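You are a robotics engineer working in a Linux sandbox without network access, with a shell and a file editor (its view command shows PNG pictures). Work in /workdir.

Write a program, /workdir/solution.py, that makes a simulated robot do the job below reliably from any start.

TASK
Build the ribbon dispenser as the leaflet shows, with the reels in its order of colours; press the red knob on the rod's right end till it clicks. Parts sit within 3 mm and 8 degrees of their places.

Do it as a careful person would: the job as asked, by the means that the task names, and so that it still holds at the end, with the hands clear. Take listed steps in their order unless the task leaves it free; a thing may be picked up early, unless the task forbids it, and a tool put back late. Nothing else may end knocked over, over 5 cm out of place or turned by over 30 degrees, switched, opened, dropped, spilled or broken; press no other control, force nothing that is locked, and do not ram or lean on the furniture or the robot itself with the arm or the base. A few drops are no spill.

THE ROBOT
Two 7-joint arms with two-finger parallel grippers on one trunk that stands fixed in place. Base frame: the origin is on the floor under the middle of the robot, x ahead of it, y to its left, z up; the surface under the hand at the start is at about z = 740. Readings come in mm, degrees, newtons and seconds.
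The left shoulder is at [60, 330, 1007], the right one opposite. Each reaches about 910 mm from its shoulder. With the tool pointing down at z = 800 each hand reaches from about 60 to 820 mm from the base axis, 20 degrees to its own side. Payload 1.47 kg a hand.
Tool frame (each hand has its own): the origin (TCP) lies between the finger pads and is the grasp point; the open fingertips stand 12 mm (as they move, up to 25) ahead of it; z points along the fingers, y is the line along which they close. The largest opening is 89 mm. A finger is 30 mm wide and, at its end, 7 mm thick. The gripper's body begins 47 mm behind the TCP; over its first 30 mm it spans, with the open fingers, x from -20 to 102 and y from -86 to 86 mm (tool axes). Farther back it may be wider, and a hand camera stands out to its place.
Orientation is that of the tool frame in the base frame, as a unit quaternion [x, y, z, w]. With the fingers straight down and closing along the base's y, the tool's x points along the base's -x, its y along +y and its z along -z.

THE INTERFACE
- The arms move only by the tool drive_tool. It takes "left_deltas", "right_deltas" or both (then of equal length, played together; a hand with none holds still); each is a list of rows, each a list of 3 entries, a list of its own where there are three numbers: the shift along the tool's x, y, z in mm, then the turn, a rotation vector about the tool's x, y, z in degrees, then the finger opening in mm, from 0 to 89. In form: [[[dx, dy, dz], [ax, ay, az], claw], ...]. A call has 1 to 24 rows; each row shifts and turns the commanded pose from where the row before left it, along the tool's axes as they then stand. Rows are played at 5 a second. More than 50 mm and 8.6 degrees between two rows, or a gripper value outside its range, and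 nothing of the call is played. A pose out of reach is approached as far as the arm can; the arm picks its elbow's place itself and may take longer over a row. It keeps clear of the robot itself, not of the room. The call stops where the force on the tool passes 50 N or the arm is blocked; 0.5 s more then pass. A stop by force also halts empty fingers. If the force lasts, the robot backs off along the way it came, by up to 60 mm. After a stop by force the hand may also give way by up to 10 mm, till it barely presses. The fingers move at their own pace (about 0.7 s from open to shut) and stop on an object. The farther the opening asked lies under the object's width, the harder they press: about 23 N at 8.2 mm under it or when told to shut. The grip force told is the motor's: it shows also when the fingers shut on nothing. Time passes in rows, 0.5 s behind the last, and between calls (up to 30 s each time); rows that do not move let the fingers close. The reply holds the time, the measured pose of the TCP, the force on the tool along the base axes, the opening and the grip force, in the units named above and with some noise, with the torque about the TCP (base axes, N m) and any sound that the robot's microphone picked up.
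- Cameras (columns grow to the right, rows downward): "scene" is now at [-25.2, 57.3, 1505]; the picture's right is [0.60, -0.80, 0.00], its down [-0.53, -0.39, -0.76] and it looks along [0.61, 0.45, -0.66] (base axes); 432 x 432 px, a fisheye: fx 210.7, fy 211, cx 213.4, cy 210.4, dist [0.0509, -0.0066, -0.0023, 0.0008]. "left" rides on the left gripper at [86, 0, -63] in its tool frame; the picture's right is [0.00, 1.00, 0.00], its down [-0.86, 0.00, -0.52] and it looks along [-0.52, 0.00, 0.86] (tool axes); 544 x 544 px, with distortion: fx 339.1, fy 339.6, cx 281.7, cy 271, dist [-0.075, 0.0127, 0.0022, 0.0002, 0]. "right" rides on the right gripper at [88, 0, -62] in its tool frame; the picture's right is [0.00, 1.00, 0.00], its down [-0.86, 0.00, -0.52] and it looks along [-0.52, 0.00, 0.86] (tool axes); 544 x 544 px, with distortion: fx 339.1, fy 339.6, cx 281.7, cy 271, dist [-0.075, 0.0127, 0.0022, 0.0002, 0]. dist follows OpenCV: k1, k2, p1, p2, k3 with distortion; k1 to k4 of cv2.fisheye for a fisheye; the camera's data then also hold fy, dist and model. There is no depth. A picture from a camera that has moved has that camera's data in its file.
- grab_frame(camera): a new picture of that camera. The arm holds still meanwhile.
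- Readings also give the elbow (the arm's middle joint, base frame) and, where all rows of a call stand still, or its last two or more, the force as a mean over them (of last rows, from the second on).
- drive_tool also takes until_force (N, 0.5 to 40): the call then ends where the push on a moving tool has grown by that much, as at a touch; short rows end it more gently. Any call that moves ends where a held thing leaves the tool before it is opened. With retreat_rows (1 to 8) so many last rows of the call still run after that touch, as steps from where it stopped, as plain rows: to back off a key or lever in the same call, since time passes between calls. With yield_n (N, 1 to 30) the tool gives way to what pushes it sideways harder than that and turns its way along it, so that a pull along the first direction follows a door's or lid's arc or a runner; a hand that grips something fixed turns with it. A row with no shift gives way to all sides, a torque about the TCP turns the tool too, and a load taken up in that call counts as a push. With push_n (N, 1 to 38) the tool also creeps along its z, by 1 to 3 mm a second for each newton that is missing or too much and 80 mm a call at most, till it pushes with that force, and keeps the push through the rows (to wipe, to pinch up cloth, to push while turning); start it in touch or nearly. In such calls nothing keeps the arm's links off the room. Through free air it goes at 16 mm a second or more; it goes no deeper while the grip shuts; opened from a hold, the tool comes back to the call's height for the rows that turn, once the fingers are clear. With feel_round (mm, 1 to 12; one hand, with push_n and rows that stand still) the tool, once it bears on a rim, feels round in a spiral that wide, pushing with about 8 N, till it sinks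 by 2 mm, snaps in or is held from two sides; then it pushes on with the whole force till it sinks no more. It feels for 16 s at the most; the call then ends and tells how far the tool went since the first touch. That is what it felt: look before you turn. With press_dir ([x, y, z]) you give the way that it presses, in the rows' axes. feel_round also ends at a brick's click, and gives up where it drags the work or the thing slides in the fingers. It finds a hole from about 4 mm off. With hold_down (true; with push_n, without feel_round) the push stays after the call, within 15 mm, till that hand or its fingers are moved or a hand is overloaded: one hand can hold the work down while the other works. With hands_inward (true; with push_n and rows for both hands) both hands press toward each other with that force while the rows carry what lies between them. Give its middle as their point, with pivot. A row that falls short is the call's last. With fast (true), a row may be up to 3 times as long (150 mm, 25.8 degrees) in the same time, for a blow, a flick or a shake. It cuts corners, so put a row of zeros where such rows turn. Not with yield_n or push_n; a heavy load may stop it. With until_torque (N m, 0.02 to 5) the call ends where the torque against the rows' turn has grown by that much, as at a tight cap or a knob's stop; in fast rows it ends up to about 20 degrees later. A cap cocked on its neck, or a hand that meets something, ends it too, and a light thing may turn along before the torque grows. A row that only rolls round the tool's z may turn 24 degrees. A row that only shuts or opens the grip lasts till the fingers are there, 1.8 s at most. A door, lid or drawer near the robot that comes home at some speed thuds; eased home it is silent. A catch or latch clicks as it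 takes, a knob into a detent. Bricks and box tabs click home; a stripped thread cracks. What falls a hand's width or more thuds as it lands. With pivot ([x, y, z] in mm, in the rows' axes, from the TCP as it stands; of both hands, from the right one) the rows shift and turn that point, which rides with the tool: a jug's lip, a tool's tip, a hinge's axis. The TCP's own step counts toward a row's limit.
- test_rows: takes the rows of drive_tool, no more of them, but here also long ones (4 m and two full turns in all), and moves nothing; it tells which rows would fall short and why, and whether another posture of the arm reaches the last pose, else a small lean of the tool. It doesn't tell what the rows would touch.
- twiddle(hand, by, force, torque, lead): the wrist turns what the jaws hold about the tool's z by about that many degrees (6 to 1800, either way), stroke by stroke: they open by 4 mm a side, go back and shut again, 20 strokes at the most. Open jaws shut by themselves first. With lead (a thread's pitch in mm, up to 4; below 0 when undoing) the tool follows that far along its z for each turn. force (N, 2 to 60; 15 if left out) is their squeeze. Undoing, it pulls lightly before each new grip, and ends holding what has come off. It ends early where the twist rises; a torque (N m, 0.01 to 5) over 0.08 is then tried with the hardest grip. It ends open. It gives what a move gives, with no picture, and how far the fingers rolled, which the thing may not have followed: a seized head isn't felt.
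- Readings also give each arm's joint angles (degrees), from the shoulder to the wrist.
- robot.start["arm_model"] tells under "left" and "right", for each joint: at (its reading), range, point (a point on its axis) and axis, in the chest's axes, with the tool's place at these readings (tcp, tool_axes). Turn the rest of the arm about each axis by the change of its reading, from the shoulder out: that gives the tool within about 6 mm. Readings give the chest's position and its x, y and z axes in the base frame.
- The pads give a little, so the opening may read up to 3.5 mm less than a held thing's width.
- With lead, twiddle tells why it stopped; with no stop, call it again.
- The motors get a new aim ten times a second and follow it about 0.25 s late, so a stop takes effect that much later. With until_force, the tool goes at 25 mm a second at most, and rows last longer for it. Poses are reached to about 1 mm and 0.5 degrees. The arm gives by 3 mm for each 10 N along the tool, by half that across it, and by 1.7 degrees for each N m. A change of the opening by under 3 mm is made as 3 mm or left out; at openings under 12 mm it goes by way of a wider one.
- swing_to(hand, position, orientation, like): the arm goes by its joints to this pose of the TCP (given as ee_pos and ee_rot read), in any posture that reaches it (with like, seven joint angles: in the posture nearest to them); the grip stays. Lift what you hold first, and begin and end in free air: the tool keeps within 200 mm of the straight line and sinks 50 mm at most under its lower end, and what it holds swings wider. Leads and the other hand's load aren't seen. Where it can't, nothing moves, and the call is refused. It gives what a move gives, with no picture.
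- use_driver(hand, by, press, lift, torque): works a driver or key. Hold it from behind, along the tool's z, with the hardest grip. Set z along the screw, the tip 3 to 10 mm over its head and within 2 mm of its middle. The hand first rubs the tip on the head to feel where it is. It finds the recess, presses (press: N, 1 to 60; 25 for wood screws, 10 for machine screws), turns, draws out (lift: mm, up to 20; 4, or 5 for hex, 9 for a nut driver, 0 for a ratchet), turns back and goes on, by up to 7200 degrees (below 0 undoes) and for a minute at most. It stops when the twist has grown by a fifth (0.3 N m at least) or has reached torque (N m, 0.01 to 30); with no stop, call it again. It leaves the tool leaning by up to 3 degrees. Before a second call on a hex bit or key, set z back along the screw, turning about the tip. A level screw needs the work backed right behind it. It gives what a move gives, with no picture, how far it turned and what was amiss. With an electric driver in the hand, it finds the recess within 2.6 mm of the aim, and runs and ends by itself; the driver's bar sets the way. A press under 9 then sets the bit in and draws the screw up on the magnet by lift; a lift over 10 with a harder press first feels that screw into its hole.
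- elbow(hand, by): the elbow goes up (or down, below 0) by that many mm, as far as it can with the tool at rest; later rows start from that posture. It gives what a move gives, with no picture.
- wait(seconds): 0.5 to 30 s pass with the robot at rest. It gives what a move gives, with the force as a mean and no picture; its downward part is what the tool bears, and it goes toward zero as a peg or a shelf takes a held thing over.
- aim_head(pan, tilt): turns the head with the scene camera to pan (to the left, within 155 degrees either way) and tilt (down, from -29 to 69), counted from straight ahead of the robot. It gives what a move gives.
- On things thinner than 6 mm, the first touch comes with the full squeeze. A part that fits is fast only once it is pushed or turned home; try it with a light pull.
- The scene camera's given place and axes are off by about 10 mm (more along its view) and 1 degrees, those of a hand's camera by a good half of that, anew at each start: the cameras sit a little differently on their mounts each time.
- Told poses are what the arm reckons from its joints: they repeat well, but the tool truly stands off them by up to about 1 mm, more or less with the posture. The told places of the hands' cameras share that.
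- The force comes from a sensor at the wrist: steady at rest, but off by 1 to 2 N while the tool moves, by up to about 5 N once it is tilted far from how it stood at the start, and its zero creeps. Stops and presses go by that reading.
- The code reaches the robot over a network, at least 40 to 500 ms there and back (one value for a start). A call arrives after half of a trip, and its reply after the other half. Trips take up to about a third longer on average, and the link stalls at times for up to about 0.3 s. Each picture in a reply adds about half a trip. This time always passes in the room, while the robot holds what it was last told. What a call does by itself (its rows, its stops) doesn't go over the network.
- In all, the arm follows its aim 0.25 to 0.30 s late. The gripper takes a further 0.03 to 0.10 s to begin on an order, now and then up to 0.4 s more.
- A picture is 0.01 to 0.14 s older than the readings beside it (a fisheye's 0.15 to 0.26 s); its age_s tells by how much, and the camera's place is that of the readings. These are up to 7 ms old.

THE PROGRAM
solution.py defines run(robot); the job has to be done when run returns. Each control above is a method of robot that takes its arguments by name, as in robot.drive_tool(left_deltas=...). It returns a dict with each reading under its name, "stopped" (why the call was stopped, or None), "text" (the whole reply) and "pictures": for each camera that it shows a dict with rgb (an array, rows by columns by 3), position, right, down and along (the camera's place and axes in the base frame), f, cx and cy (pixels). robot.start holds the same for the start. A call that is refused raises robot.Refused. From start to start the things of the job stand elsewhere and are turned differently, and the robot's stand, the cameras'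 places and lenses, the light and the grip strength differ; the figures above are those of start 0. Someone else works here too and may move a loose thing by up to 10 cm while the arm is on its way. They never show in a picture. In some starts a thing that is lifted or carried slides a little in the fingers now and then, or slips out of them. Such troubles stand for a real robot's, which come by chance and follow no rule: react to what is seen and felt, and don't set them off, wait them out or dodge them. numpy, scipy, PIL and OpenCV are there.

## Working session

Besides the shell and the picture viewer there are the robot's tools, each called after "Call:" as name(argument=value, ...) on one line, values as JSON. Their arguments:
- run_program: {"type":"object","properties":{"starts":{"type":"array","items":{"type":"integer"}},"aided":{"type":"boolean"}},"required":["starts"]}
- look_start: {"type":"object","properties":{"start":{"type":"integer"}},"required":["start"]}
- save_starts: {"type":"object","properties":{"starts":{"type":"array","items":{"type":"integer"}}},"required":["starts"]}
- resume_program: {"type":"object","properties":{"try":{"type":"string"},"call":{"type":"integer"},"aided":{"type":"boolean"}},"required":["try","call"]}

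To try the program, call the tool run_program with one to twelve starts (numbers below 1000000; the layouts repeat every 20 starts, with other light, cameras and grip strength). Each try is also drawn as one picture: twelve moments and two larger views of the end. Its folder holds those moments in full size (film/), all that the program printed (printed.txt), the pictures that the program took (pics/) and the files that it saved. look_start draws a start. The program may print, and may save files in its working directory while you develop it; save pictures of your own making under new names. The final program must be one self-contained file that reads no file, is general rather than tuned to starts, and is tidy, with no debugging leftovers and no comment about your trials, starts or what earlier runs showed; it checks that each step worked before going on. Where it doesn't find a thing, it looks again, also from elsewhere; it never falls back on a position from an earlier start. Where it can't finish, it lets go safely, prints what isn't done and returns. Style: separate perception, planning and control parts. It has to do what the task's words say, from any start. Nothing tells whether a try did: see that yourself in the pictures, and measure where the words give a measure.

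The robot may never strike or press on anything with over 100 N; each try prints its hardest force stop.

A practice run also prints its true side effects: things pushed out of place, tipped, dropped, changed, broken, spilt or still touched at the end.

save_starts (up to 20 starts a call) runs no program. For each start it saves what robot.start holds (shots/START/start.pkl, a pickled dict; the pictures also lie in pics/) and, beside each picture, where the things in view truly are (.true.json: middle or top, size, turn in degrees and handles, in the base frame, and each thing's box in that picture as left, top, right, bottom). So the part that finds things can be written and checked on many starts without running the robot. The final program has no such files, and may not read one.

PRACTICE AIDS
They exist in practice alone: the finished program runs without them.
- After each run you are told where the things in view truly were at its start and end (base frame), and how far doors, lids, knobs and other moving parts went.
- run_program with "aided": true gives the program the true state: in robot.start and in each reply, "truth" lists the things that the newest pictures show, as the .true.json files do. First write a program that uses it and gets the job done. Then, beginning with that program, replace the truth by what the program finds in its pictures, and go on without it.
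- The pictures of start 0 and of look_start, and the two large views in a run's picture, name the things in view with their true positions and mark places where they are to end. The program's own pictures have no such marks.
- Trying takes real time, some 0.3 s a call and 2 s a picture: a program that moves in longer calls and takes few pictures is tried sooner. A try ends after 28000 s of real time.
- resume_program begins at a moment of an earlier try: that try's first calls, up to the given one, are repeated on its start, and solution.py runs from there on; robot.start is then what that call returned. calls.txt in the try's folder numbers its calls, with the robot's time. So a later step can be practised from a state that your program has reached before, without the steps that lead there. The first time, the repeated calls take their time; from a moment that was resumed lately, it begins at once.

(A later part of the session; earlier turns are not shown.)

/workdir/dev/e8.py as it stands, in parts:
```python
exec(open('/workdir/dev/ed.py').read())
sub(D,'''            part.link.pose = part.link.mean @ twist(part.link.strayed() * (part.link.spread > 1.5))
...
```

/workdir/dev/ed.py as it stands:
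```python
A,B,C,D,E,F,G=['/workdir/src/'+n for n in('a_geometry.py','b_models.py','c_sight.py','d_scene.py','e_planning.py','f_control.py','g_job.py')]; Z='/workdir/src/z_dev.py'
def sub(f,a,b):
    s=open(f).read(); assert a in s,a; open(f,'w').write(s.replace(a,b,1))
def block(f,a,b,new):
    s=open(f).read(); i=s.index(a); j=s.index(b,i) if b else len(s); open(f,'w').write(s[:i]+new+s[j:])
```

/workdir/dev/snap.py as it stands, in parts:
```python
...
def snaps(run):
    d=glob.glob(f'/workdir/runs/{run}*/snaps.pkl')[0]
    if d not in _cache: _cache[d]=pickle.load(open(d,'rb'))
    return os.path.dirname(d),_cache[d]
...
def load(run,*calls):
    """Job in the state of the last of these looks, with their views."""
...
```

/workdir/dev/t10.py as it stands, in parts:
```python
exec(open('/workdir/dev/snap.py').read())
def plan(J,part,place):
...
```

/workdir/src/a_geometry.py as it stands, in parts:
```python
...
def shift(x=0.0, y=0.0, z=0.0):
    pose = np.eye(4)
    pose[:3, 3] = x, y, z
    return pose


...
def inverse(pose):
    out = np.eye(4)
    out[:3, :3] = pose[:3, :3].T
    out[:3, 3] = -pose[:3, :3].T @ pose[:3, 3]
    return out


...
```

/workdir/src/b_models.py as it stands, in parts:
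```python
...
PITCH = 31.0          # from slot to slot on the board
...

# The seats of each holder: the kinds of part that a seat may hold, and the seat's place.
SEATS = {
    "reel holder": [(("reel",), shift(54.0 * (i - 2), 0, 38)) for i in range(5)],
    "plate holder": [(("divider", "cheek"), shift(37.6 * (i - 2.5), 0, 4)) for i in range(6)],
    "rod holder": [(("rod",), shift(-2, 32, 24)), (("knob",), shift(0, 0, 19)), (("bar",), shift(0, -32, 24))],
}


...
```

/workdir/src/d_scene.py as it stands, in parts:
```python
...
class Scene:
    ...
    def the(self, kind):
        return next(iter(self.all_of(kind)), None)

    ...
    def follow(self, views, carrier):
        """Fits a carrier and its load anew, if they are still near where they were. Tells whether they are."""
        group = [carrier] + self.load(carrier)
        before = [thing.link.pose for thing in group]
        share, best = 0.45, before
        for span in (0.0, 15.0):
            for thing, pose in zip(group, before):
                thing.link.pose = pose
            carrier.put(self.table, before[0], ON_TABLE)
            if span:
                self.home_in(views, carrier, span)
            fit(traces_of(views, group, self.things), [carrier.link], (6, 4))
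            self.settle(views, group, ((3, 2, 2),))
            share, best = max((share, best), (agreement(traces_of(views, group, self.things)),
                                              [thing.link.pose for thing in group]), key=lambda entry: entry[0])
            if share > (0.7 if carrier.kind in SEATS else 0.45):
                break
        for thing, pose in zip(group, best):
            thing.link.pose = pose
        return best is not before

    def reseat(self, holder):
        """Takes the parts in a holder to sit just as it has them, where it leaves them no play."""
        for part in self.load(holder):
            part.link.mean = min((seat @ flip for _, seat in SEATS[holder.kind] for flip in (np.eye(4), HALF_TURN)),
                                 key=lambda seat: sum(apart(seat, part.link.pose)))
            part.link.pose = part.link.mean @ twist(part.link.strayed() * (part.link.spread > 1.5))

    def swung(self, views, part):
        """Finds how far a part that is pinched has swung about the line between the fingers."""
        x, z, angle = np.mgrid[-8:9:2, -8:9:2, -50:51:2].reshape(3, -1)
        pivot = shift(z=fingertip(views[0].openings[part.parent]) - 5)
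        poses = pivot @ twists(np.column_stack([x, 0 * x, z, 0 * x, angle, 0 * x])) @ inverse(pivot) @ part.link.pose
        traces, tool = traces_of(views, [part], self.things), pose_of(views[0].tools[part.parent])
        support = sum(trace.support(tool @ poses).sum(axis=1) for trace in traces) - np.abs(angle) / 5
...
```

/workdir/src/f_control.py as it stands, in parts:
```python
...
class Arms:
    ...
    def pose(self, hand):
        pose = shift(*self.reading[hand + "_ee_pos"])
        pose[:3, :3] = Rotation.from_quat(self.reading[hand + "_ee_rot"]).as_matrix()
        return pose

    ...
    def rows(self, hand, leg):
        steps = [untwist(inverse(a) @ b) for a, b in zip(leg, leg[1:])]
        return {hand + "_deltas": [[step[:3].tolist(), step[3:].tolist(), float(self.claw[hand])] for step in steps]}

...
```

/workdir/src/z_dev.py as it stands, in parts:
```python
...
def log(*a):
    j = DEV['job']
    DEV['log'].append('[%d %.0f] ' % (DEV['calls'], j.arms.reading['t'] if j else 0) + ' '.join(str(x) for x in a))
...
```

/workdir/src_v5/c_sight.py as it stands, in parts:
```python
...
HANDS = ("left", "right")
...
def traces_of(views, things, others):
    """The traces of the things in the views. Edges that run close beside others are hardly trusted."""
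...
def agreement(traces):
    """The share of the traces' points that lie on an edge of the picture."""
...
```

```bash
cd /workdir; sed -n '/^\[3[0-9] /,/^\[190 /p' runs/025_start62/log.txt | cut -c1-210 | head -170
```

```text
[32 29]   l 9  p [448.8  77.8 922.6] e [ 0.7  0.2  0.5  0.1  0.2 -0.2] F [ 0.26 -0.4  -0.02] w 88.8 
[33 29] find board True [475.4  -6.5 740. ] yaw 51.6
[33 29] find reel holder True [466.4 209.  740. ] yaw 170.3
[33 29] find plate holder True [ 349.7 -213.3  740. ] yaw 171.5
[33 29] find rod holder True [283.8  -2.9 740. ] yaw -79.9
[33 29] site [479.8  -6.4 740.4] yaw -90.0
[35 58]   l 5  p [471.3   0.1 849.2] e [ 0.2 -0.3  0.4 -0.   0.1 -0.1] F [ 0.51 -0.69 -0.38] w 88.8 
[36 58] follow [36] board True [479.2  -6.4 740.4] yaw 51.6 moved [-0.3   0.43 -0.03] agree 0.95 slack [-0.   -0.    0.28 -0.    0.08  0.  ]
[36 58] sees [36] board True [-0.3   0.43  0.    0.   -0.   -0.03] agree 0.95
[37 62]   l 8 {'until_force': 4.0} p [470.6   0.4 789.5] e [-0.  -0.1  0.9  0.2 -0.2 -0.1] F [0.3 0.1 0. ] w 58.0 
[38 62] follow [38] board True [491.1  -6.  740.4] yaw 51.6 moved [ 7.64 -9.06 -0.05] agree 0.54 slack [ 0.01  0.01  0.22  0.01  0.03 -0.  ]
[38 62] sees [38] board True [ 7.64 -9.06  0.    0.   -0.   -0.06] agree 0.55
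[39 64]   l 4  p [470.4   1.1 849.2] e [-0.2  0.6  0.4  0.1 -0.2  0. ] F [ 0.1 -0.1 -0.2] w 58.0 
[41 65]   l 3  p [482.4   1.2 848.2] e [-0.1  0.4 -0.6 -0.2  0.2 -0. ] F [ 0.38 -0.09 -0.15] w 88.8 
[42 65] follow [42] board True [491.1  -5.7 740.4] yaw 51.5 moved [ 0.21  0.15 -0.06] agree 0.55 slack [ 0.   -0.    0.01 -0.01  0.08  0.  ]
[42 65] sees [42] board True [ 0.21  0.15  0.   -0.   -0.   -0.06] agree 0.55
[43 69]   l 7 {'until_force': 4.0} p [482.4   0.7 788.7] e [-0.1 -0.4  0.1 -0.2  0.2 -0.1] F [ 0.2  0.  -0.1] w 58.0 
[44 69] follow [44] board True [490.9  -5.8 740.4] yaw 51.5 moved [-0.16  0.12 -0.  ] agree 0.51 slack [-0.   -0.    0.27  0.01  0.14  0.  ]
[44 69] sees [44] board True [-0.16  0.13  0.    0.   -0.   -0.  ] agree 0.51
[45 70]   l 2 {'until_force': 4.0} p [482.6   0.7 781.4] e [ 0.3 -0.4 -0.4  0.1 -0.2  0.4] F [ 0.2 -0.1 -0.2] w 58.0 
[46 70] follow [46] board True [491.   -6.1 740.4] yaw 51.5 moved [-0.15 -0.27  0.  ] agree 0.51 slack [-0.    0.    0.07  0.03  0.13 -0.  ]
[46 70] sees [46] board True [-0.16 -0.27  0.    0.   -0.    0.  ] agree 0.51
[47 71]   l 2 {'until_force': 4.0} p [482.7   0.9 778.6] e [ 0.3  0.1 -0.2  0.1 -0.2 -0.1] F [ 0.1  0.  -0.1] w 58.0 
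[48 73]   l 3  p [482.6   1.1 778.7] e [-0.   0.2  0.   0.1 -0.2 -0. ] F [0.22 0.03 0.15] w 43.9 
[49 76]   l 10  p [482.4   1.2 786.8] e [-0.2  0.2  0.1  0.   0.5 -0. ] F [ 0.27  0.14 -1.73] w 43.9 
[50 78]   l 10  p [482.1   0.7 800.5] e [-0.4 -0.4 -0.3  0.1  0.  -0. ] F [ 0.31 -0.08 -1.66] w 43.9 
[53 88]   l 30  p [490.7  -6.7 797.4] e [-0.1 -0.3 -1.4 -0.2  0.3  0.2] F [ 0.22 -0.06 -1.39] w 43.9 
[55 91]   l 7 {'until_force': 4} p [491.5  -6.7 779.2] e [ 0.7 -0.3  4.4  0.2  0.   0.2] F [ 0.3  0.1 -1.5] w 43.9 STOP stopped in row 7 (left hand): the force on the tool changed by as much
[56 92]   l 3  p [491.5  -6.7 779.2] e [ 0.2 -0.1 -0.   0.1 -0.   0. ] F [ 0.08  0.06 -0.17] w 57.5 
[57 94]   l 6  p [491.3  -6.6 829. ] e [-0.3  0.1 -0.2  0.  -0.   0. ] F [ 0.2  0.  -0.1] w 57.5 
[59 96]   l 4  p [490.6  -6.5 879.2] e [-0.2 -0.1  0.4  0.2  0.   0.2] F [0.2 0.2 0. ] w 88.3 
[60 96] follow [60] board True [479.9  -6.3 740.4] yaw -90.3 moved [-0.07  0.17 -0.32] agree 0.54 slack [-0.    0.    0.2   0.03  0.02 -0.  ]
[60 96] == fetch cheek real 155 cpu 31
[60 96] grasp right cheek direct cost 1.7 tilt 0 w 6 24 hold [ -0.   0.  47.   0.   0. -90.]
[60 96] grasp right cheek direct cost 1.7 tilt 0 w 6 24 hold [ -0.   0.  47.   0.   0. -90.]
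[62 99]   r 12  p [ 295.3 -206.2  861.2] e [-0.5 -0.   0.1  0.   0.2 -0.2] F [-0.01 -0.07 -0.07] w 88.8 
[64 101] follow [64] plate holder True [ 352.  -214.1  740.4] yaw 171.2 moved [-0.38 -0.61 -0.21] agree 0.68 slack [-0.   -0.    0.07  0.04 -0.    0.  ]
[64 101] sees [64] cheek True [-0.26 -0.01  0.02 -0.12 -0.4   0.09] agree 0.68
[65 104]   r 5 {'until_force': 4.0} p [ 295.8 -205.3  829. ] e [ 0.3 -0.2 -0.3  0.3  0.  -0.2] F [-0.1  0.   0.2] w 23.7 
[66 104] follow [66] plate holder True [ 352.2 -214.2  740.4] yaw 171.3 moved [-0.18  0.14  0.1 ] agree 0.70 slack [-0.    0.   -0.18  0.05 -0.04 -0.  ]
[66 104] sees [66] cheek True [-0.34 -0.03  0.02 -0.03 -0.13  0.08] agree 0.65
[67 106]   r 5 {'until_force': 4.0} p [ 295.6 -205.3  794.6] e [-0.4  0.3  0.5  0.  -0.  -0.1] F [0.2 0.  0.2] w 23.7 
[68 106] follow [68] plate holder True [ 351.9 -214.2  740.4] yaw 171.3 moved [ 0.26  0.03 -0.01] agree 0.74 slack [-0.    0.   -0.28  0.03 -0.01 -0.  ]
[68 106] sees [68] cheek True [-0.35  0.03  0.01 -0.13 -0.01  0.02] agree 0.66
[69 108]   r 2 {'until_force': 4.0} p [ 295.6 -205.6  790.6] e [-0.2 -0.1 -0.5 -0.1  0.1  0.4] F [0.2 0.1 0.3] w 23.7 
[70 109]   r 3  p [ 295.9 -205.6  790.6] e [ 0.2 -0.  -0.1 -0.1  0.1  0.1] F [-0.02  0.21  0.22] w 6.0 
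[71 112]   r 10  p [ 296.2 -206.   798.9] e [ 0.4 -0.4  0.3 -0.  -0.1 -0. ] F [ 0.56  0.06 -0.08] w 6.0 
[72 115]   r 10  p [ 296.5 -205.5  812.3] e [ 0.4  0.4 -0.5  0.1  0.   0.1] F [0.12 0.   0.01] w 6.0 
[73 116]   r 3  p [ 295.8 -206.   828.4] e [-0.6 -0.4 -0.1  0.   0.   0. ] F [-0.1  0.  -0.3] w 6.0 
[74 119]   l 13  p [368.5 419.7 980.6] e [-1.5 -0.3  0.2  0.1 -0.1 -0.3] F [0.  0.5 0.1] w 88.3 
[76 125]   r 18  p [489.9 -83.  854.8] e [-0.6  0.9 -0.3 -0.3  0.3 -0.3] F [ 0.15 -0.01 -0.11] w 6.0 
[78 129]   r 5 {'until_force': 4.0} p [490.5 -83.9 837.1] e [ 0.  -0.   0.   0.1 -0.   0. ] F [ 0.1  0.  -0.1] w 6.0 
[80 133]   l 13  p [477.2  23.3 924.6] e [-0.2 -0.9 -1.2  0.1  0.4 -0.1] F [ 0.46 -0.46  0.2 ] w 88.3 
[82 133] follow [81, 82] board True [480.1  -6.  740.4] yaw -90.2 moved [-0.28  0.17  0.16] agree 0.47 slack [ 0.15  0.22 -0.08 -0.06  0.06 -0.05] [-0.2   0.19 -1.05  0.03 -0.1   0.04]
[82 133] gauge [81, 82] cheek True [-0.03 -1.    1.37  0.27  0.05  0.01] agree 0.81 0.65
[83 134]   r 2 {'until_force': 4.0} p [491.9 -83.5 835.9] e [-0.1  0.2 -0.2 -0.  -0.2  0.3] F [0.1 0.  0.1] w 6.0 
[84 138]   r 17 {'until_force': 4.0} p [491.9 -84.1 787.3] e [-0.1 -0.4  0.2  0.1  0.1 -0.3] F [0.  0.1 0.2] w 6.0 
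[85 138] follow [85] board True [479.9  -6.4 740.4] yaw -90.2 moved [ 0.2  -0.25 -0.08] agree 0.61 slack [ 0.02  0.    0.05 -0.01  0.05  0.  ]
[86 140]   r 3  p [491.9 -84.1 787.5] e [-0.  -0.1  0.3  0.   0.  -0.1] F [-0.04  0.14  0.1 ] w 17.9 
[87 142]   r 6  p [491.8 -84.1 837.5] e [-0.2 -0.   0.1  0.1  0.  -0. ] F [-0.1  0.   0.4] w 17.9 
[88 142] follow [88] board True [479.9  -6.4 740.4] yaw -90.3 moved [-0.03  0.01 -0.02] agree 0.60 slack [ 0.02  0.    0.04 -0.01  0.04  0.  ]
[88 142] sees [88] cheek True [ 0.16 -0.12 -0.06 -0.12  0.05  0.53] agree 0.50
[88 142] == fetch cheek real 297 cpu 35
[88 142] grasp right cheek direct cost 1.7 tilt 0 w 6 24 hold [ -0.   0.  47.   0.   0. -90.]
[88 142] grasp right cheek direct cost 1.7 tilt 0 w 6 24 hold [ -0.   0.  47.   0.   0. -90.]
[90 146]   r 13  p [ 407.2 -221.7  860.6] e [-0.5  1.  -0.5 -0.1  0.1  0.1] F [ 0.08 -0.14 -0.04] w 88.8 
[91 146] follow [91] plate holder True [ 351.4 -215.3  740.4] yaw 171.4 moved [0.31 1.19 0.09] agree 0.78 slack [ 0.    0.   -0.57  0.02 -0.05  0.  ]
[91 146] sees [91] cheek True [ 0.11  0.12 -0.01 -0.07  0.3   0.39] agree 0.75
[92 149]   r 5 {'until_force': 4.0} p [ 407.7 -223.4  829.3] e [-0.1  0.2  0.   0.  -0.1  0.1] F [ 0.1 -0.1 -0.1] w 23.7 
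[93 149] follow [93] plate holder True [ 351.7 -215.3  740.4] yaw 171.3 moved [-0.3  -0.04 -0.08] agree 0.74 slack [-0.   -0.01 -0.97  0.06 -0.08  0.  ]
[93 149] sees [93] cheek True [ 0.17  0.21 -0.06 -0.09  0.22  0.31] agree 0.69
[94 151]   r 5 {'until_force': 4.0} p [ 407.8 -224.2  794.4] e [-0.1 -0.6  0.4  0.1 -0.1 -0.1] F [-0.1  0.1  0.1] w 23.7 
[95 151] follow [95] plate holder True [ 351.5 -215.4  740.4] yaw 171.3 moved [ 0.25  0.13 -0.03] agree 0.68 slack [-0.   -0.01 -0.97  0.02 -0.06  0.  ]
[95 151] sees [95] cheek True [ 0.25  0.01 -0.05  0.07  0.28  0.09] agree 0.61
[96 153]   r 2 {'until_force': 4.0} p [ 407.8 -224.3  790.9] e [ 0.1 -0.2 -0.1  0.2 -0.3  0.1] F [0.2 0.  0.2] w 23.7 
[97 154]   r 3  p [ 407.9 -224.4  790.8] e [ 0.1 -0.2 -0.1  0.1 -0.1  0. ] F [0.55 0.02 0.22] w 6.0 
[98 157]   r 10  p [ 408.4 -223.8  798.9] e [ 0.5  0.6  0.1  0.  -0.   0. ] F [0.07 0.16 0.1 ] w 6.0 
[99 160]   r 10  p [ 407.8 -224.5  812.9] e [-0.4 -0.5  0.   0.  -0.   0. ] F [ 0.03  0.17 -0.09] w 6.0 
[100 161]   r 3  p [ 408.1 -224.1  828.9] e [ 0.2  0.2  0.   0.  -0.   0. ] F [ 0.1  0.  -0.3] w 6.0 
[101 164]   l 12  p [368.8 420.5 979.6] e [-1.2  0.5 -0.8 -0.1  0.  -0.1] F [0.3 0.  0.1] w 88.3 
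[102 169]   r 20  p [491.7  70.8 855.7] e [ 0.5 -0.2  0.6  0.3  0.2 -0. ] F [ 0.14  0.06 -0.3 ] w 6.0 
[103 171]   r 5 {'until_force': 4.0} p [491.3  70.7 837.1] e [ 0.1 -0.3  0.  -0.2  0.  -0. ] F [ 0.2 -0.3  0.2] w 6.0 
[105 175]   l 10  p [445.3 188.3 908.9] e [ 0.5 -0.4 -0.5 -0.4 -0.1 -0.1] F [ 0.44 -0.21  0.07] w 88.3 
[107 175] follow [106, 107] board True [480.5  -7.6 740.4] yaw -90.1 moved [1.21 0.6  0.14] agree 0.62 slack [-0.45  0.22  0.13 -0.04 -0.07 -0.02] [-0.36 -0.34 -1.09 -0.02 -0.08  0.01]
[107 175] gauge [106, 107] cheek True [-0.05  0.23  0.48  0.37  0.02  0.04] agree 0.63 0.66
[108 176]   r 2 {'until_force': 4.0} p [491.5  69.9 836.2] e [-0.   0.5  0.1  0.3  0.2  0. ] F [ 0.  -0.1 -0.2] w 6.0 
[109 180]   r 17 {'until_force': 4.0} p [491.3  69.5 790.6] e [-0.2  0.1  3.5  0.2 -0.1  0. ] F [0.4 0.2 0.5] w 6.0 STOP stopped in row 17 (right hand): the force on the tool changed by as mu
[110 180] follow [110] board False [480.5  -7.7 740.4] yaw -90.1 moved [0. 0. 0.] agree 0.21 slack [ 0.14 -0.    0.23 -0.01  0.06  0.01]
[111 184]   r 11  p [492.1  69.  856. ] e [ 0.6 -0.4 -0.1  0.2 -0.1  0. ] F [ 0.3  0.1 -0.1] w 6.0 
[113 185]   r 3  p [490.7  69.7 855.1] e [-0.5 -0.  -0.  -0.3  0.1  0. ] F [ 0.14  0.01 -0.1 ] w 6.0 
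[114 187]   r 5 {'until_force': 4.0} p [491.   69.7 837. ] e [-0.2 -0.  -0.1  0.1 -0.   0. ] F [0.1 0.  0.3] w 6.0 
[116 189]   l 3  p [444.5 187.1 909. ] e [-0.4 -0.2 -0.4 -0.3 -0.1  0.1] F [0.13 0.05 0.04] w 88.3 
[118 189] follow [117, 118] board True [479.8  -7.8 740.4] yaw -90.1 moved [ 0.13 -0.73  0.02] agree 0.61 slack [-0.46  0.27  0.11 -0.04 -0.07  0.01] [-0.42 -0.33 -0.95  0.   -0.11 -0.02]
[118 189] gauge [117, 118] cheek True [-0.08  0.16  0.32  0.35  0.07  0.09] agree 0.65 0.70
[119 191]   r 2 {'until_force': 4.0} p [491.2  69.6 836.1] e [ 0.3  0.3 -0.2  0.1 -0.2  0. ] F [0.1 0.  0.1] w 6.0 
[120 195]   r 17 {'until_force': 4.0} p [490.9  69.6 790.3] e [-0.   0.3  3.  -0.3 -0.   0. ] F [-0.1  0.   0.6] w 6.0 STOP stopped in row 17 (right hand): the force on the tool changed by as mu
[121 195] follow [121] board False [479.8  -7.8 740.4] yaw -90.1 moved [0. 0. 0.] agree 0.19 slack [ 0.14 -0.    0.22 -0.01  0.06  0.01]
[122 198]   r 11  p [490.9  69.9 855.9] e [-0.   0.6 -0.4 -0.3 -0.   0. ] F [ 0.2  0.  -0.3] w 6.0 
[124 200]   r 3  p [490.8  69.8 855.6] e [ 0.3  0.2  0.4  0.3 -0.1  0. ] F [-0.24  0.03  0.01] w 6.0 
[125 201]   r 5 {'until_force': 4.0} p [489.9  69.6 836.6] e [-0.6 -0.  -0.6  0.1 -0.1  0. ] F [0.1 0.  0.2] w 6.0 
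[127 204]   l 3  p [443.7 186.6 909.2] e [-0.3 -0.6 -0.2 -0.3 -0.1  0.1] F [0.19 0.06 0.05] w 88.3 
[129 204] follow [128, 129] board True [479.6  -7.9 740.4] yaw -90.0 moved [ 0.15 -0.19  0.1 ] agree 0.62 slack [-0.34  0.29  0.15 -0.04 -0.05  0.01] [-0.41 -0.24 -1.08 -0.04 -0.09 -0.02]
[129 204] gauge [128, 129] cheek True [-0.11  0.35  0.65  0.46  0.1   0.11] agree 0.65 0.70
[130 205]   r 2 {'until_force': 4.0} p [491.1  69.1 835.8] e [ 0.5 -0.2 -0.4 -0.3  0.2  0.1] F [ 0.   0.  -0.2] w 6.0 
[131 209]   r 17 {'until_force': 4.0} p [490.2  69.4 790.5] e [-0.4  0.1  3.3  0.2  0.   0.1] F [0.1 0.  0.6] w 6.0 STOP stopped in row 17 (right hand): the force on the tool changed by as mu
[132 209] follow [132] board False [479.6  -7.9 740.4] yaw -90.0 moved [0. 0. 0.] agree 0.24 slack [ 0.1  -0.    0.16 -0.01  0.06  0.01]
[133 213]   r 11  p [490.7  68.9 856. ] e [ 0.1 -0.4 -0.2  0.2  0.   0.1] F [-0.1 -0.2 -0.2] w 6.0 
[135 214]   r 3  p [490.4  69.9 854.9] e [ 0.2  0.4 -0.3  0.2  0.1  0.1] F [ 0.16  0.09 -0.11] w 6.0 
[136 216]   r 5 {'until_force': 4.0} p [489.5  69.3 837.1] e [-0.7 -0.2 -0.1 -0.4 -0.3  0.1] F [ 0.1 -0.1  0.1] w 6.0 
[138 218]   l 3  p [443.7 186.6 909.2] e [ 0.2 -0.4 -0.2 -0.2 -0.1  0.2] F [ 0.2   0.21 -0.06] w 88.3 
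[140 218] follow [139, 140] board True [479.   -7.9 740.4] yaw -89.8 moved [-0.07 -0.62  0.15] agree 0.60 slack [-0.26  0.26  0.21 -0.03 -0.03  0.02] [-0.38 -0.21 -1.18 -0.06 -0.05 -0.03]
[140 218] gauge [139, 140] cheek True [-0.12  0.52  0.95  0.64  0.11  0.14] agree 0.57 0.71
[141 220]   r 2 {'until_force': 4.0} p [489.5  69.1 836.5] e [-0.3 -0.3  0.6  0.2  0.1 -0.4] F [ 0.1 -0.2  0.2] w 6.0 
[142 224]   r 17 {'until_force': 4.0} p [490.8  69.1 790.3] e [ 1.  -0.3  3.4  0.  -0.   0.2] F [0.1 0.3 0.3] w 6.0 STOP stopped in row 17 (right hand): the force on the tool changed by as mu
[143 224] follow [143] board False [479.   -7.9 740.4] yaw -89.8 moved [0. 0. 0.] agree 0.26 slack [ 0.13 -0.    0.22 -0.01  0.07  0.01]
[144 227]   r 11  p [489.6  68.9 855.6] e [-0.2 -0.5 -0.3  0.  -0.   0.2] F [0.  0.1 0.1] w 6.0 
[146 228]   r 3  p [489.3  70.2 855.7] e [-0.1  0.6  0.7  0.1  0.  -0.3] F [0.05 0.06 0.09] w 6.0 
[147 230]   r 5 {'until_force': 4.0} p [490.1  69.  836.3] e [ 0.7 -0.6 -0.7 -0.   0.   0.3] F [0.2 0.  0.2] w 6.0 
[149 232]   l 3  p [442.8 186.6 909. ] e [ 0.4 -0.3 -0.4 -0.1 -0.1  0.3] F [ 0.28  0.08 -0.13] w 88.3 
[151 232] follow [150, 151] board True [479.4  -8.  740.4] yaw -89.8 moved [ 0.13  0.4  -0.  ] agree 0.60 slack [-0.45  0.29  0.08 -0.04 -0.07  0.02] [-0.43 -0.29 -1.08 -0.01 -0.1  -0.03]
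[151 232] gauge [150, 151] cheek True [-0.11  0.26  0.5   0.5   0.18  0.11] agree 0.67 0.68
[152 234]   r 2 {'until_force': 4.0} p [490.1  69.1 836.6] e [-0.2 -0.1  0.6  0.  -0.1  0.2] F [0.2 0.1 0.2] w 6.0 
[153 238]   r 17 {'until_force': 4.0} p [490.8  69.2 790.3] e [ 0.5 -0.   3.3  0.  -0.1 -0.3] F [0.  0.  0.7] w 6.0 STOP stopped in row 17 (right hand): the force on the tool changed by as mu
[154 238] follow [154] board False [479.5  -8.  740.4] yaw -89.8 moved [0. 0. 0.] agree 0.26 slack [ 0.08 -0.    0.13 -0.01  0.05  0.01]
[155 241]   r 11  p [490.7  69.1 855.9] e [ 0.4 -0.1 -0.1  0.  -0.1 -0.3] F [ 0.1 -0.2 -0.1] w 6.0 
[155 241] == recover cheek real 536 cpu 46
[155 241] == set_down real 536 cpu 46
[156 244]   l 9  p [370.2 420.3 979.9] e [ 0.2  0.3 -0.5  0.  -0.3 -0. ] F [ 0.7  0.  -0.2] w 88.3 
[158 252]   r 7  p [394.5 120.6 816.9] e [-0.2  0.5 -0.2  0.  -0.  -0.1] F [-0.22  0.13  0.02] w 6.0 
[159 255]   r 18 {'until_force': 3} p [394.1 120.5 786.5] e [-0.4  0.1 36.1  0.  -0.  -0. ] F [ 0.  -0.2  0.4] w 6.0 STOP stopped in row 10 (right hand): the force on the tool changed by as mu
[160 257]   r 3  p [394.1 120.5 786.5] e [-0.1  0.   0.   0.  -0.  -0. ] F [-0.1  -0.07  0.19] w 17.9 
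[161 258]   r 6  p [395.2 119.9 836.7] e [ 0.5 -0.7  0.2  0.  -0.  -0. ] F [ 0.2  0.2 -0.1] w 17.9 
[162 262]   r 15  p [ 366.9 -419.9  979.2] e [-3.1  0.1 -1.2  0.1 -0.1  0.5] F [-0.1  0.1  0.2] w 17.9 
[166 271]   l 30  p [384.3  72.  919.2] e [-0.8 -0.3 -1.  -0.1  0.1  0.2] F [0.51 0.03 0.08] w 88.3 
[169 275]   l 12  p [334.4 102.2 920.6] e [-0.  -0.3  0.4  0.  -0.2  0.1] F [0.36 0.19 0.1 ] w 88.3 
[172 279]   l 10  p [369.2 420.9 979.9] e [-0.8  0.9 -0.5  0.   0.  -0.1] F [0.2 0.  0. ] w 88.3 
[176 286]   r 25  p [366.7 167.1 920.3] e [-0.5 -0.2  0.1  0.1 -0.1  0.2] F [-0.1   0.08  0.15] w 88.8 
[179 290]   r 12  p [330.9 120.8 920. ] e [-0.1  0.1 -0.2 -0.1 -0.2 -0. ] F [-0.02 -0.02 -0.05] w 88.8 
[180 290] seek [167, 171, 177, 180] cheek teal True [378.9 121.3 767.1] x [ 0. -1.  0.] z [0. 0. 1.] agree 0.77 truth [379. 122. 767.]
[180 290] == fetch cheek real 594 cpu 57
[180 290] grasp right cheek direct cost 1.4 tilt 0 w 6 24 hold [ -0.   0.  47.   0.   0. -90.]
[180 290] grasp right cheek direct cost 1.4 tilt 0 w 6 24 hold [ -0.   0.  47.   0.   0. -90.]
[183 300]   r 25  p [393.9 122.3 856.8] e [-0.2  0.5  0.   0.  -0.2 -0.2] F [ 0.02 -0.01  0.17] w 88.8 
[184 300] sees [184] cheek True [ 0.29 -0.06  0.31 -2.12  0.26  0.04] agree 0.79
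[185 303]   r 5 {'until_force': 4.0} p [397.3 120.6 824.6] e [ 0.2 -0.4 -0.7 -0.2  0.2 -0.2] F [ 0.  -0.1  0.3] w 23.7 
[186 303] sees [186] cheek True [ 0.37  0.75 -0.05 -1.44  0.15  0.05] agree 0.74
[187 305]   r 5 {'until_force': 4.0} p [395.6 120.9 789.8] e [-0.4 -0.1  0.1  0.  -0.2  0.2] F [0.  0.1 0.3] w 23.7 
[188 305] sees [188] cheek True [ 0.3   1.11 -0.11 -1.54  0.05  0.18] agree 0.69
[189 306]   r 2 {'until_force': 10} p [397.1 121.1 786.9] e [ 0.8 -0.   0.3  0.1 -0.1 -0.1] F [-0.1 -0.1  0.3] w 23.7 
[190 307]   r 2 {'until_force': 10} p [396.1 120.9 786.4] e [-0.2 -0.2 -0.2  0.1  0.  -0.1] F [-0.1  0.   0.2] w 23.7 
```

```bash
cd /workdir; cat > dev/t15.py <<'E'
exec(open('/workdir/dev/snap.py').read())
import re
PER={'board':31,'reel holder':54,'plate holder':37.6}
def hits(tr):
    total=sum(t.trust.sum() for t in tr); return agreement(tr)*(total+10),agreement(tr)
for run in sys.argv[2:]:
    d,D=snaps(run); rows=[]
    for line in open(d+'/log.txt'):
        m=re.match(r'\[(\d+) \d+\] follow \[([\d, ]+)\] (board|reel holder|plate holder) True',line)
        if not m or int(m[1])>int(sys.argv[1]): continue
        calls=[int(x) for x in m[2].split(',')]
        J,views=load(run,*calls); S=J.scene; c=S.the(m[3])
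        if c.parent in HANDS: continue
        t0=time.time()
        if not S.follow(views,c): continue
        t1=time.time(); group=[c]+S.load(c); p=c.link.pose; out=[]
        for k in range(-3,4):
            c.link.pose=p@shift(k*PER[c.kind]); out.append(hits(traces_of(views,group,S.things)))
        c.link.pose=p; h0,a0=out[3]; alt=max(out[:3]+out[4:]); alt2=max(o[1] for o in out[:3]+out[4:])
        rows.append((alt[0]/h0,'%s %s %s n%d here %.0f %.2f alt %.0f %.2f (%d) maxratio %.2f t %.2f %.2f'%(run,calls,c.kind,len(group),h0,a0,*alt,out.index(alt)-3,alt2,t1-t0,time.time()-t1)))
    for r in (rows if '62' in run else sorted(rows,reverse=True)[:6]): print('%.2f'%r[0],r[1],flush=True)
E
export OMP_NUM_THREADS=1; (python3 dev/t15.py 160 025_start62 > /tmp/o0 2>&1; python3 dev/t15.py 1000 025_start54 >> /tmp/o0 2>&1 ) &  python3 dev/t15.py 1000 025_start60 025_start55 > /tmp/o1 2>&1; wait; cat /tmp/o0 /tmp/o1
```

```text
0.73 025_start62 [36] board n1 here 739 0.95 alt 538 0.73 (-1) maxratio 0.73 t 0.04 0.07
1.25 025_start62 [38] board n1 here 401 0.54 alt 503 0.83 (-2) maxratio 0.83 t 0.47 0.06
1.37 025_start62 [42] board n1 here 429 0.55 alt 587 0.93 (-2) maxratio 0.93 t 0.04 0.07
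1.18 025_start62 [44] board n1 here 363 0.51 alt 428 0.79 (-2) maxratio 0.79 t 0.04 0.06
1.17 025_start62 [46] board n1 here 368 0.51 alt 432 0.79 (-2) maxratio 0.79 t 0.04 0.06
1.37 025_start62 [60] board n1 here 436 0.54 alt 599 0.93 (-2) maxratio 0.93 t 0.04 0.08
0.52 025_start62 [64] plate holder n7 here 515 0.68 alt 268 0.29 (1) maxratio 0.41 t 0.46 0.20
0.44 025_start62 [66] plate holder n7 here 432 0.70 alt 189 0.22 (2) maxratio 0.32 t 0.48 0.20
0.48 025_start62 [68] plate holder n7 here 298 0.74 alt 143 0.24 (2) maxratio 0.31 t 0.09 0.17
1.10 025_start62 [81, 82] board n1 here 644 0.47 alt 708 0.76 (-2) maxratio 0.76 t 0.07 0.12
1.15 025_start62 [85] board n1 here 421 0.61 alt 482 0.94 (-2) maxratio 0.94 t 0.04 0.06
0.92 025_start62 [88] board n2 here 489 0.60 alt 451 0.64 (-1) maxratio 0.76 t 0.06 0.10
0.55 025_start62 [91] plate holder n6 here 572 0.78 alt 314 0.47 (1) maxratio 0.47 t 0.10 0.19
0.46 025_start62 [93] plate holder n6 here 471 0.74 alt 215 0.30 (-1) maxratio 0.34 t 0.09 0.17
0.40 025_start62 [95] plate holder n6 here 354 0.68 alt 141 0.33 (1) maxratio 0.39 t 0.38 0.15
1.69 025_start62 [106, 107] board n2 here 618 0.62 alt 1044 0.72 (-2) maxratio 0.72 t 0.09 0.18
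1.71 025_start62 [117, 118] board n2 here 610 0.61 alt 1043 0.72 (-2) maxratio 0.72 t 0.08 0.19
1.73 025_start62 [128, 129] board n2 here 616 0.62 alt 1067 0.74 (-2) maxratio 0.74 t 0.08 0.18
1.75 025_start62 [139, 140] board n2 here 589 0.60 alt 1031 0.71 (-2) maxratio 0.71 t 0.08 0.17
1.65 025_start62 [150, 151] board n2 here 598 0.60 alt 989 0.69 (-2) maxratio 0.69 t 0.08 0.18
1.00 025_start54 [220] reel holder n6 here 854 0.91 alt 850 0.83 (1) maxratio 0.83 t 0.13 0.22
0.94 025_start54 [244] reel holder n5 here 548 0.84 alt 517 0.62 (-1) maxratio 0.80 t 0.09 0.17
0.91 025_start54 [246] reel holder n5 here 612 0.87 alt 558 0.65 (-1) maxratio 0.84 t 0.09 0.16
0.91 025_start54 [218] reel holder n6 here 922 0.87 alt 837 0.79 (1) maxratio 0.80 t 0.14 0.23
0.90 025_start54 [222] reel holder n6 here 508 0.83 alt 457 0.63 (1) maxratio 0.63 t 0.10 0.18
0.85 025_start54 [273] reel holder n4 here 321 0.83 alt 274 0.50 (2) maxratio 0.50 t 0.06 0.12
0.98 025_start60 [242] reel holder n6 here 855 0.91 alt 838 0.82 (-1) maxratio 0.82 t 0.13 0.23
0.94 025_start60 [244] reel holder n6 here 529 0.85 alt 499 0.67 (-1) maxratio 0.67 t 0.10 0.18
0.94 025_start60 [270] reel holder n5 here 545 0.84 alt 514 0.62 (1) maxratio 0.78 t 0.10 0.17
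0.91 025_start60 [240] reel holder n6 here 916 0.88 alt 838 0.80 (-1) maxratio 0.83 t 0.15 0.24
0.88 025_start60 [272] reel holder n5 here 622 0.87 alt 549 0.64 (1) maxratio 0.85 t 0.09 0.17
0.82 025_start60 [77] board n1 here 617 0.87 alt 506 0.73 (-1) maxratio 0.73 t 0.04 0.06
0.96 025_start55 [216] reel holder n6 here 902 0.90 alt 869 0.80 (1) maxratio 0.82 t 0.13 0.22
0.94 025_start55 [241] reel holder n5 here 556 0.84 alt 523 0.62 (-1) maxratio 0.78 t 0.09 0.16
0.90 025_start55 [218] reel holder n6 here 490 0.82 alt 442 0.61 (1) maxratio 0.61 t 0.10 0.17
0.90 025_start55 [243] reel holder n5 here 655 0.89 alt 589 0.68 (-1) maxratio 0.82 t 0.09 0.16
0.88 025_start55 [214] reel holder n6 here 963 0.89 alt 844 0.79 (1) maxratio 0.79 t 0.14 0.24
0.83 025_start55 [75] board n1 here 630 0.93 alt 524 0.85 (-1) maxratio 0.85 t 0.04 0.06
```

```bash
cd /workdir; cat > dev/e9.py <<'E'
exec(open('/workdir/dev/ed.py').read())
sub(B,'''    "rod holder": [(("rod",), shift(-2, 32, 24)), (("knob",), shift(0, 0, 19)), (("bar",), shift(0, -32, 24))],
}
''','''    "rod holder": [(("rod",), shift(-2, 32, 24)), (("knob",), shift(0, 0, 19)), (("bar",), shift(0, -32, 24))],
}
''')
sub(B,'''SEATS = {
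    "reel holder": [(("reel",), shift(54.0 * (i - 2), 0, 38)) for i in range(5)],
    "plate holder": [(("divider", "cheek"), shift(37.6 * (i - 2.5), 0, 4)) for i in range(6)],
''','''SEATS = {
    "reel holder": [(("reel",), shift(SPACING["reel holder"] * (i - 2), 0, 38)) for i in range(5)],
    "plate holder": [(("divider", "cheek"), shift(SPACING["plate holder"] * (i - 2.5), 0, 4)) for i in range(6)],
''')
sub(B,'''# The seats of each holder:''','''SPACING = {"board": PITCH, "reel holder": 54.0, "plate holder": 37.6}
# The seats of each holder:''')
sub(D,'''        for thing, pose in zip(group, best):
            thing.link.pose = pose
        return best is not before
''','''        for thing, pose in zip(group, best):
            thing.link.pose = pose
        if best is not before and carrier.kind in SPACING:
            self.count_seats(views, carrier)
        return best is not before

    def count_seats(self, views, carrier):
        """Slots and seats look alike, so a fit may lie some of them off. Shifts it to where most of it agrees."""
        fitted, tries = carrier.link.pose, []
        for count in range(-3, 4):
            carrier.link.pose = fitted @ shift(count * SPACING[carrier.kind])
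            traces = traces_of(views, [carrier] + self.load(carrier), self.things)
            merit = agreement(traces) ** 2 * sum(trace.trust.sum() for trace in traces)
            tries.append((merit if count else 1.05 * merit + 1, carrier.link.pose))
        carrier.link.pose = max(tries, key=lambda entry: entry[0])[1]
        carrier.link.mean = carrier.link.mean @ inverse(fitted) @ carrier.link.pose
''')
E
python3 dev/e9.py; cat > /tmp/a.py <<'E'
exec(open('/workdir/dev/snap.py').read())
for c in [(36,),(38,),(42,),(44,),(60,),(81,82),(85,),(106,107)]:
    J,v=load('025_start62',*c); b=J.scene.the('board'); r=J.scene.follow(v,b); print(c,r,b.pose()[:2,3],[t['centre'] for t in J.truth if 'board' in t['name']])
E
OMP_NUM_THREADS=1 python3 /tmp/a.py; for r in runs/025_start{53,54,55,56,57,58,59,60,61,63,64}; do echo "## $r"; grep -E "SLIP|seek|rescue|swung|SWING|== (hand_on|search|drag|set_down|recover)|short|STOP [^ds]|sees.*False|gauge.*False|follow.*False" $r/log.txt | cut -c1-170; done
```

```text
(36,) True [479.23  -6.35] [[480.0, -6.0, 750.0]]
(38,) True [452.53 -54.55] [[453.0, -54.0, 750.0]]
(42,) True [452.49 -54.25] [[453.0, -54.0, 750.0]]
(44,) True [452.29 -54.3 ] [[453.0, -54.0, 750.0]]
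(60,) True [480.27  55.68] [[480.0, 55.0, 750.0]]
(81, 82) True [480.26  55.96] [[480.0, 55.0, 750.0]]
(85,) True [480.12  55.55] [[480.0, 55.0, 750.0]]
(106, 107) True [480.59  54.37] [[480.0, 55.0, 750.0]]
## runs/025_start53
## runs/025_start54
## runs/025_start55
[78 142] route right short 0.7286247693748891
[103 194] route right short 0.45640461368100205
[158 294] route right short 0.10091275680445477
## runs/025_start56
## runs/025_start57
## runs/025_start58
[295 520] SLIPPED left [554. 164. 869.] stopped in row 8 (left hand): the held thing left the tool; the commanded pose is now the measured one
[295 520] == recover reel real 852 cpu 83
[295 520] == set_down real 852 cpu 83
[313 546] seek [301, 305, 310, 313] reel green True [597.2  68.8 750.4] x [-0.   -0.01 -1.  ] z [-0.08 -1.    0.01] agree 0.87 truth [597.  69. 751.]
[313 546] grasp right reel rescue cost 4.5 tilt 0 w 56 70 hold [-22.  -0.   0. -69. -69.  69.]
[313 546] grasp right reel rescue cost 4.5 tilt 0 w 56 70 hold [-22.  -0.   0. -69. -69.  69.]
[326 592] == hand_on reel real 963 cpu 112
[327 593] route right short 0.4650164990912877
[329 598] route right short 0.4650164990912877
[339 622] swung [ 0.6  0.   0.   0.  -2.   0. ]
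[357 650]   l 34  p [525.5 -29.1 869. ] e [-12.1   4.4   7.6  -1.8   7.8 -19.4] F [ 0.8 -0.3 -0.3] w 55.5 STOP the pose is out of reach
[358 651]   l 3  p [527.  -27.  878.6] e [  1.5   2.1 -20.4  -0.    0.2  -0.2] F [ 0.7 -0.7 -0.2] w 55.5 STOP the pose is out of reach
[361 655]   l 6  p [526.9 -27.2 878.7] e [-10.7   6.3  17.3  -1.8   8.  -19.6] F [ 0.8 -0.6 -0.1] w 55.5 STOP the pose is out of reach
[362 655]   l 3  p [527.5 -26.1 886.8] e [  0.6   1.1 -21.9  -0.1  -0.1   0. ] F [ 0.6 -0.4 -0.3] w 55.5 STOP the pose is out of reach
## runs/025_start59
## runs/025_start60
## runs/025_start61
## runs/025_start63
[108 203] sees [108] divider False [ 0.66 -0.02  0.04 -0.    0.86  1.08] agree 0.25
[116 213] sees [116] divider False [ 0.8  -0.1  -0.02  0.06  0.36  1.06] agree 0.23
[141 257] sees [141] divider False [ 0.3  -0.02  0.04  0.01 -0.13  0.31] agree 0.68
[149 267] sees [149] divider False [ 0.23  0.01  0.02 -0.01 -0.08  0.26] agree 0.70
## runs/025_start64
```

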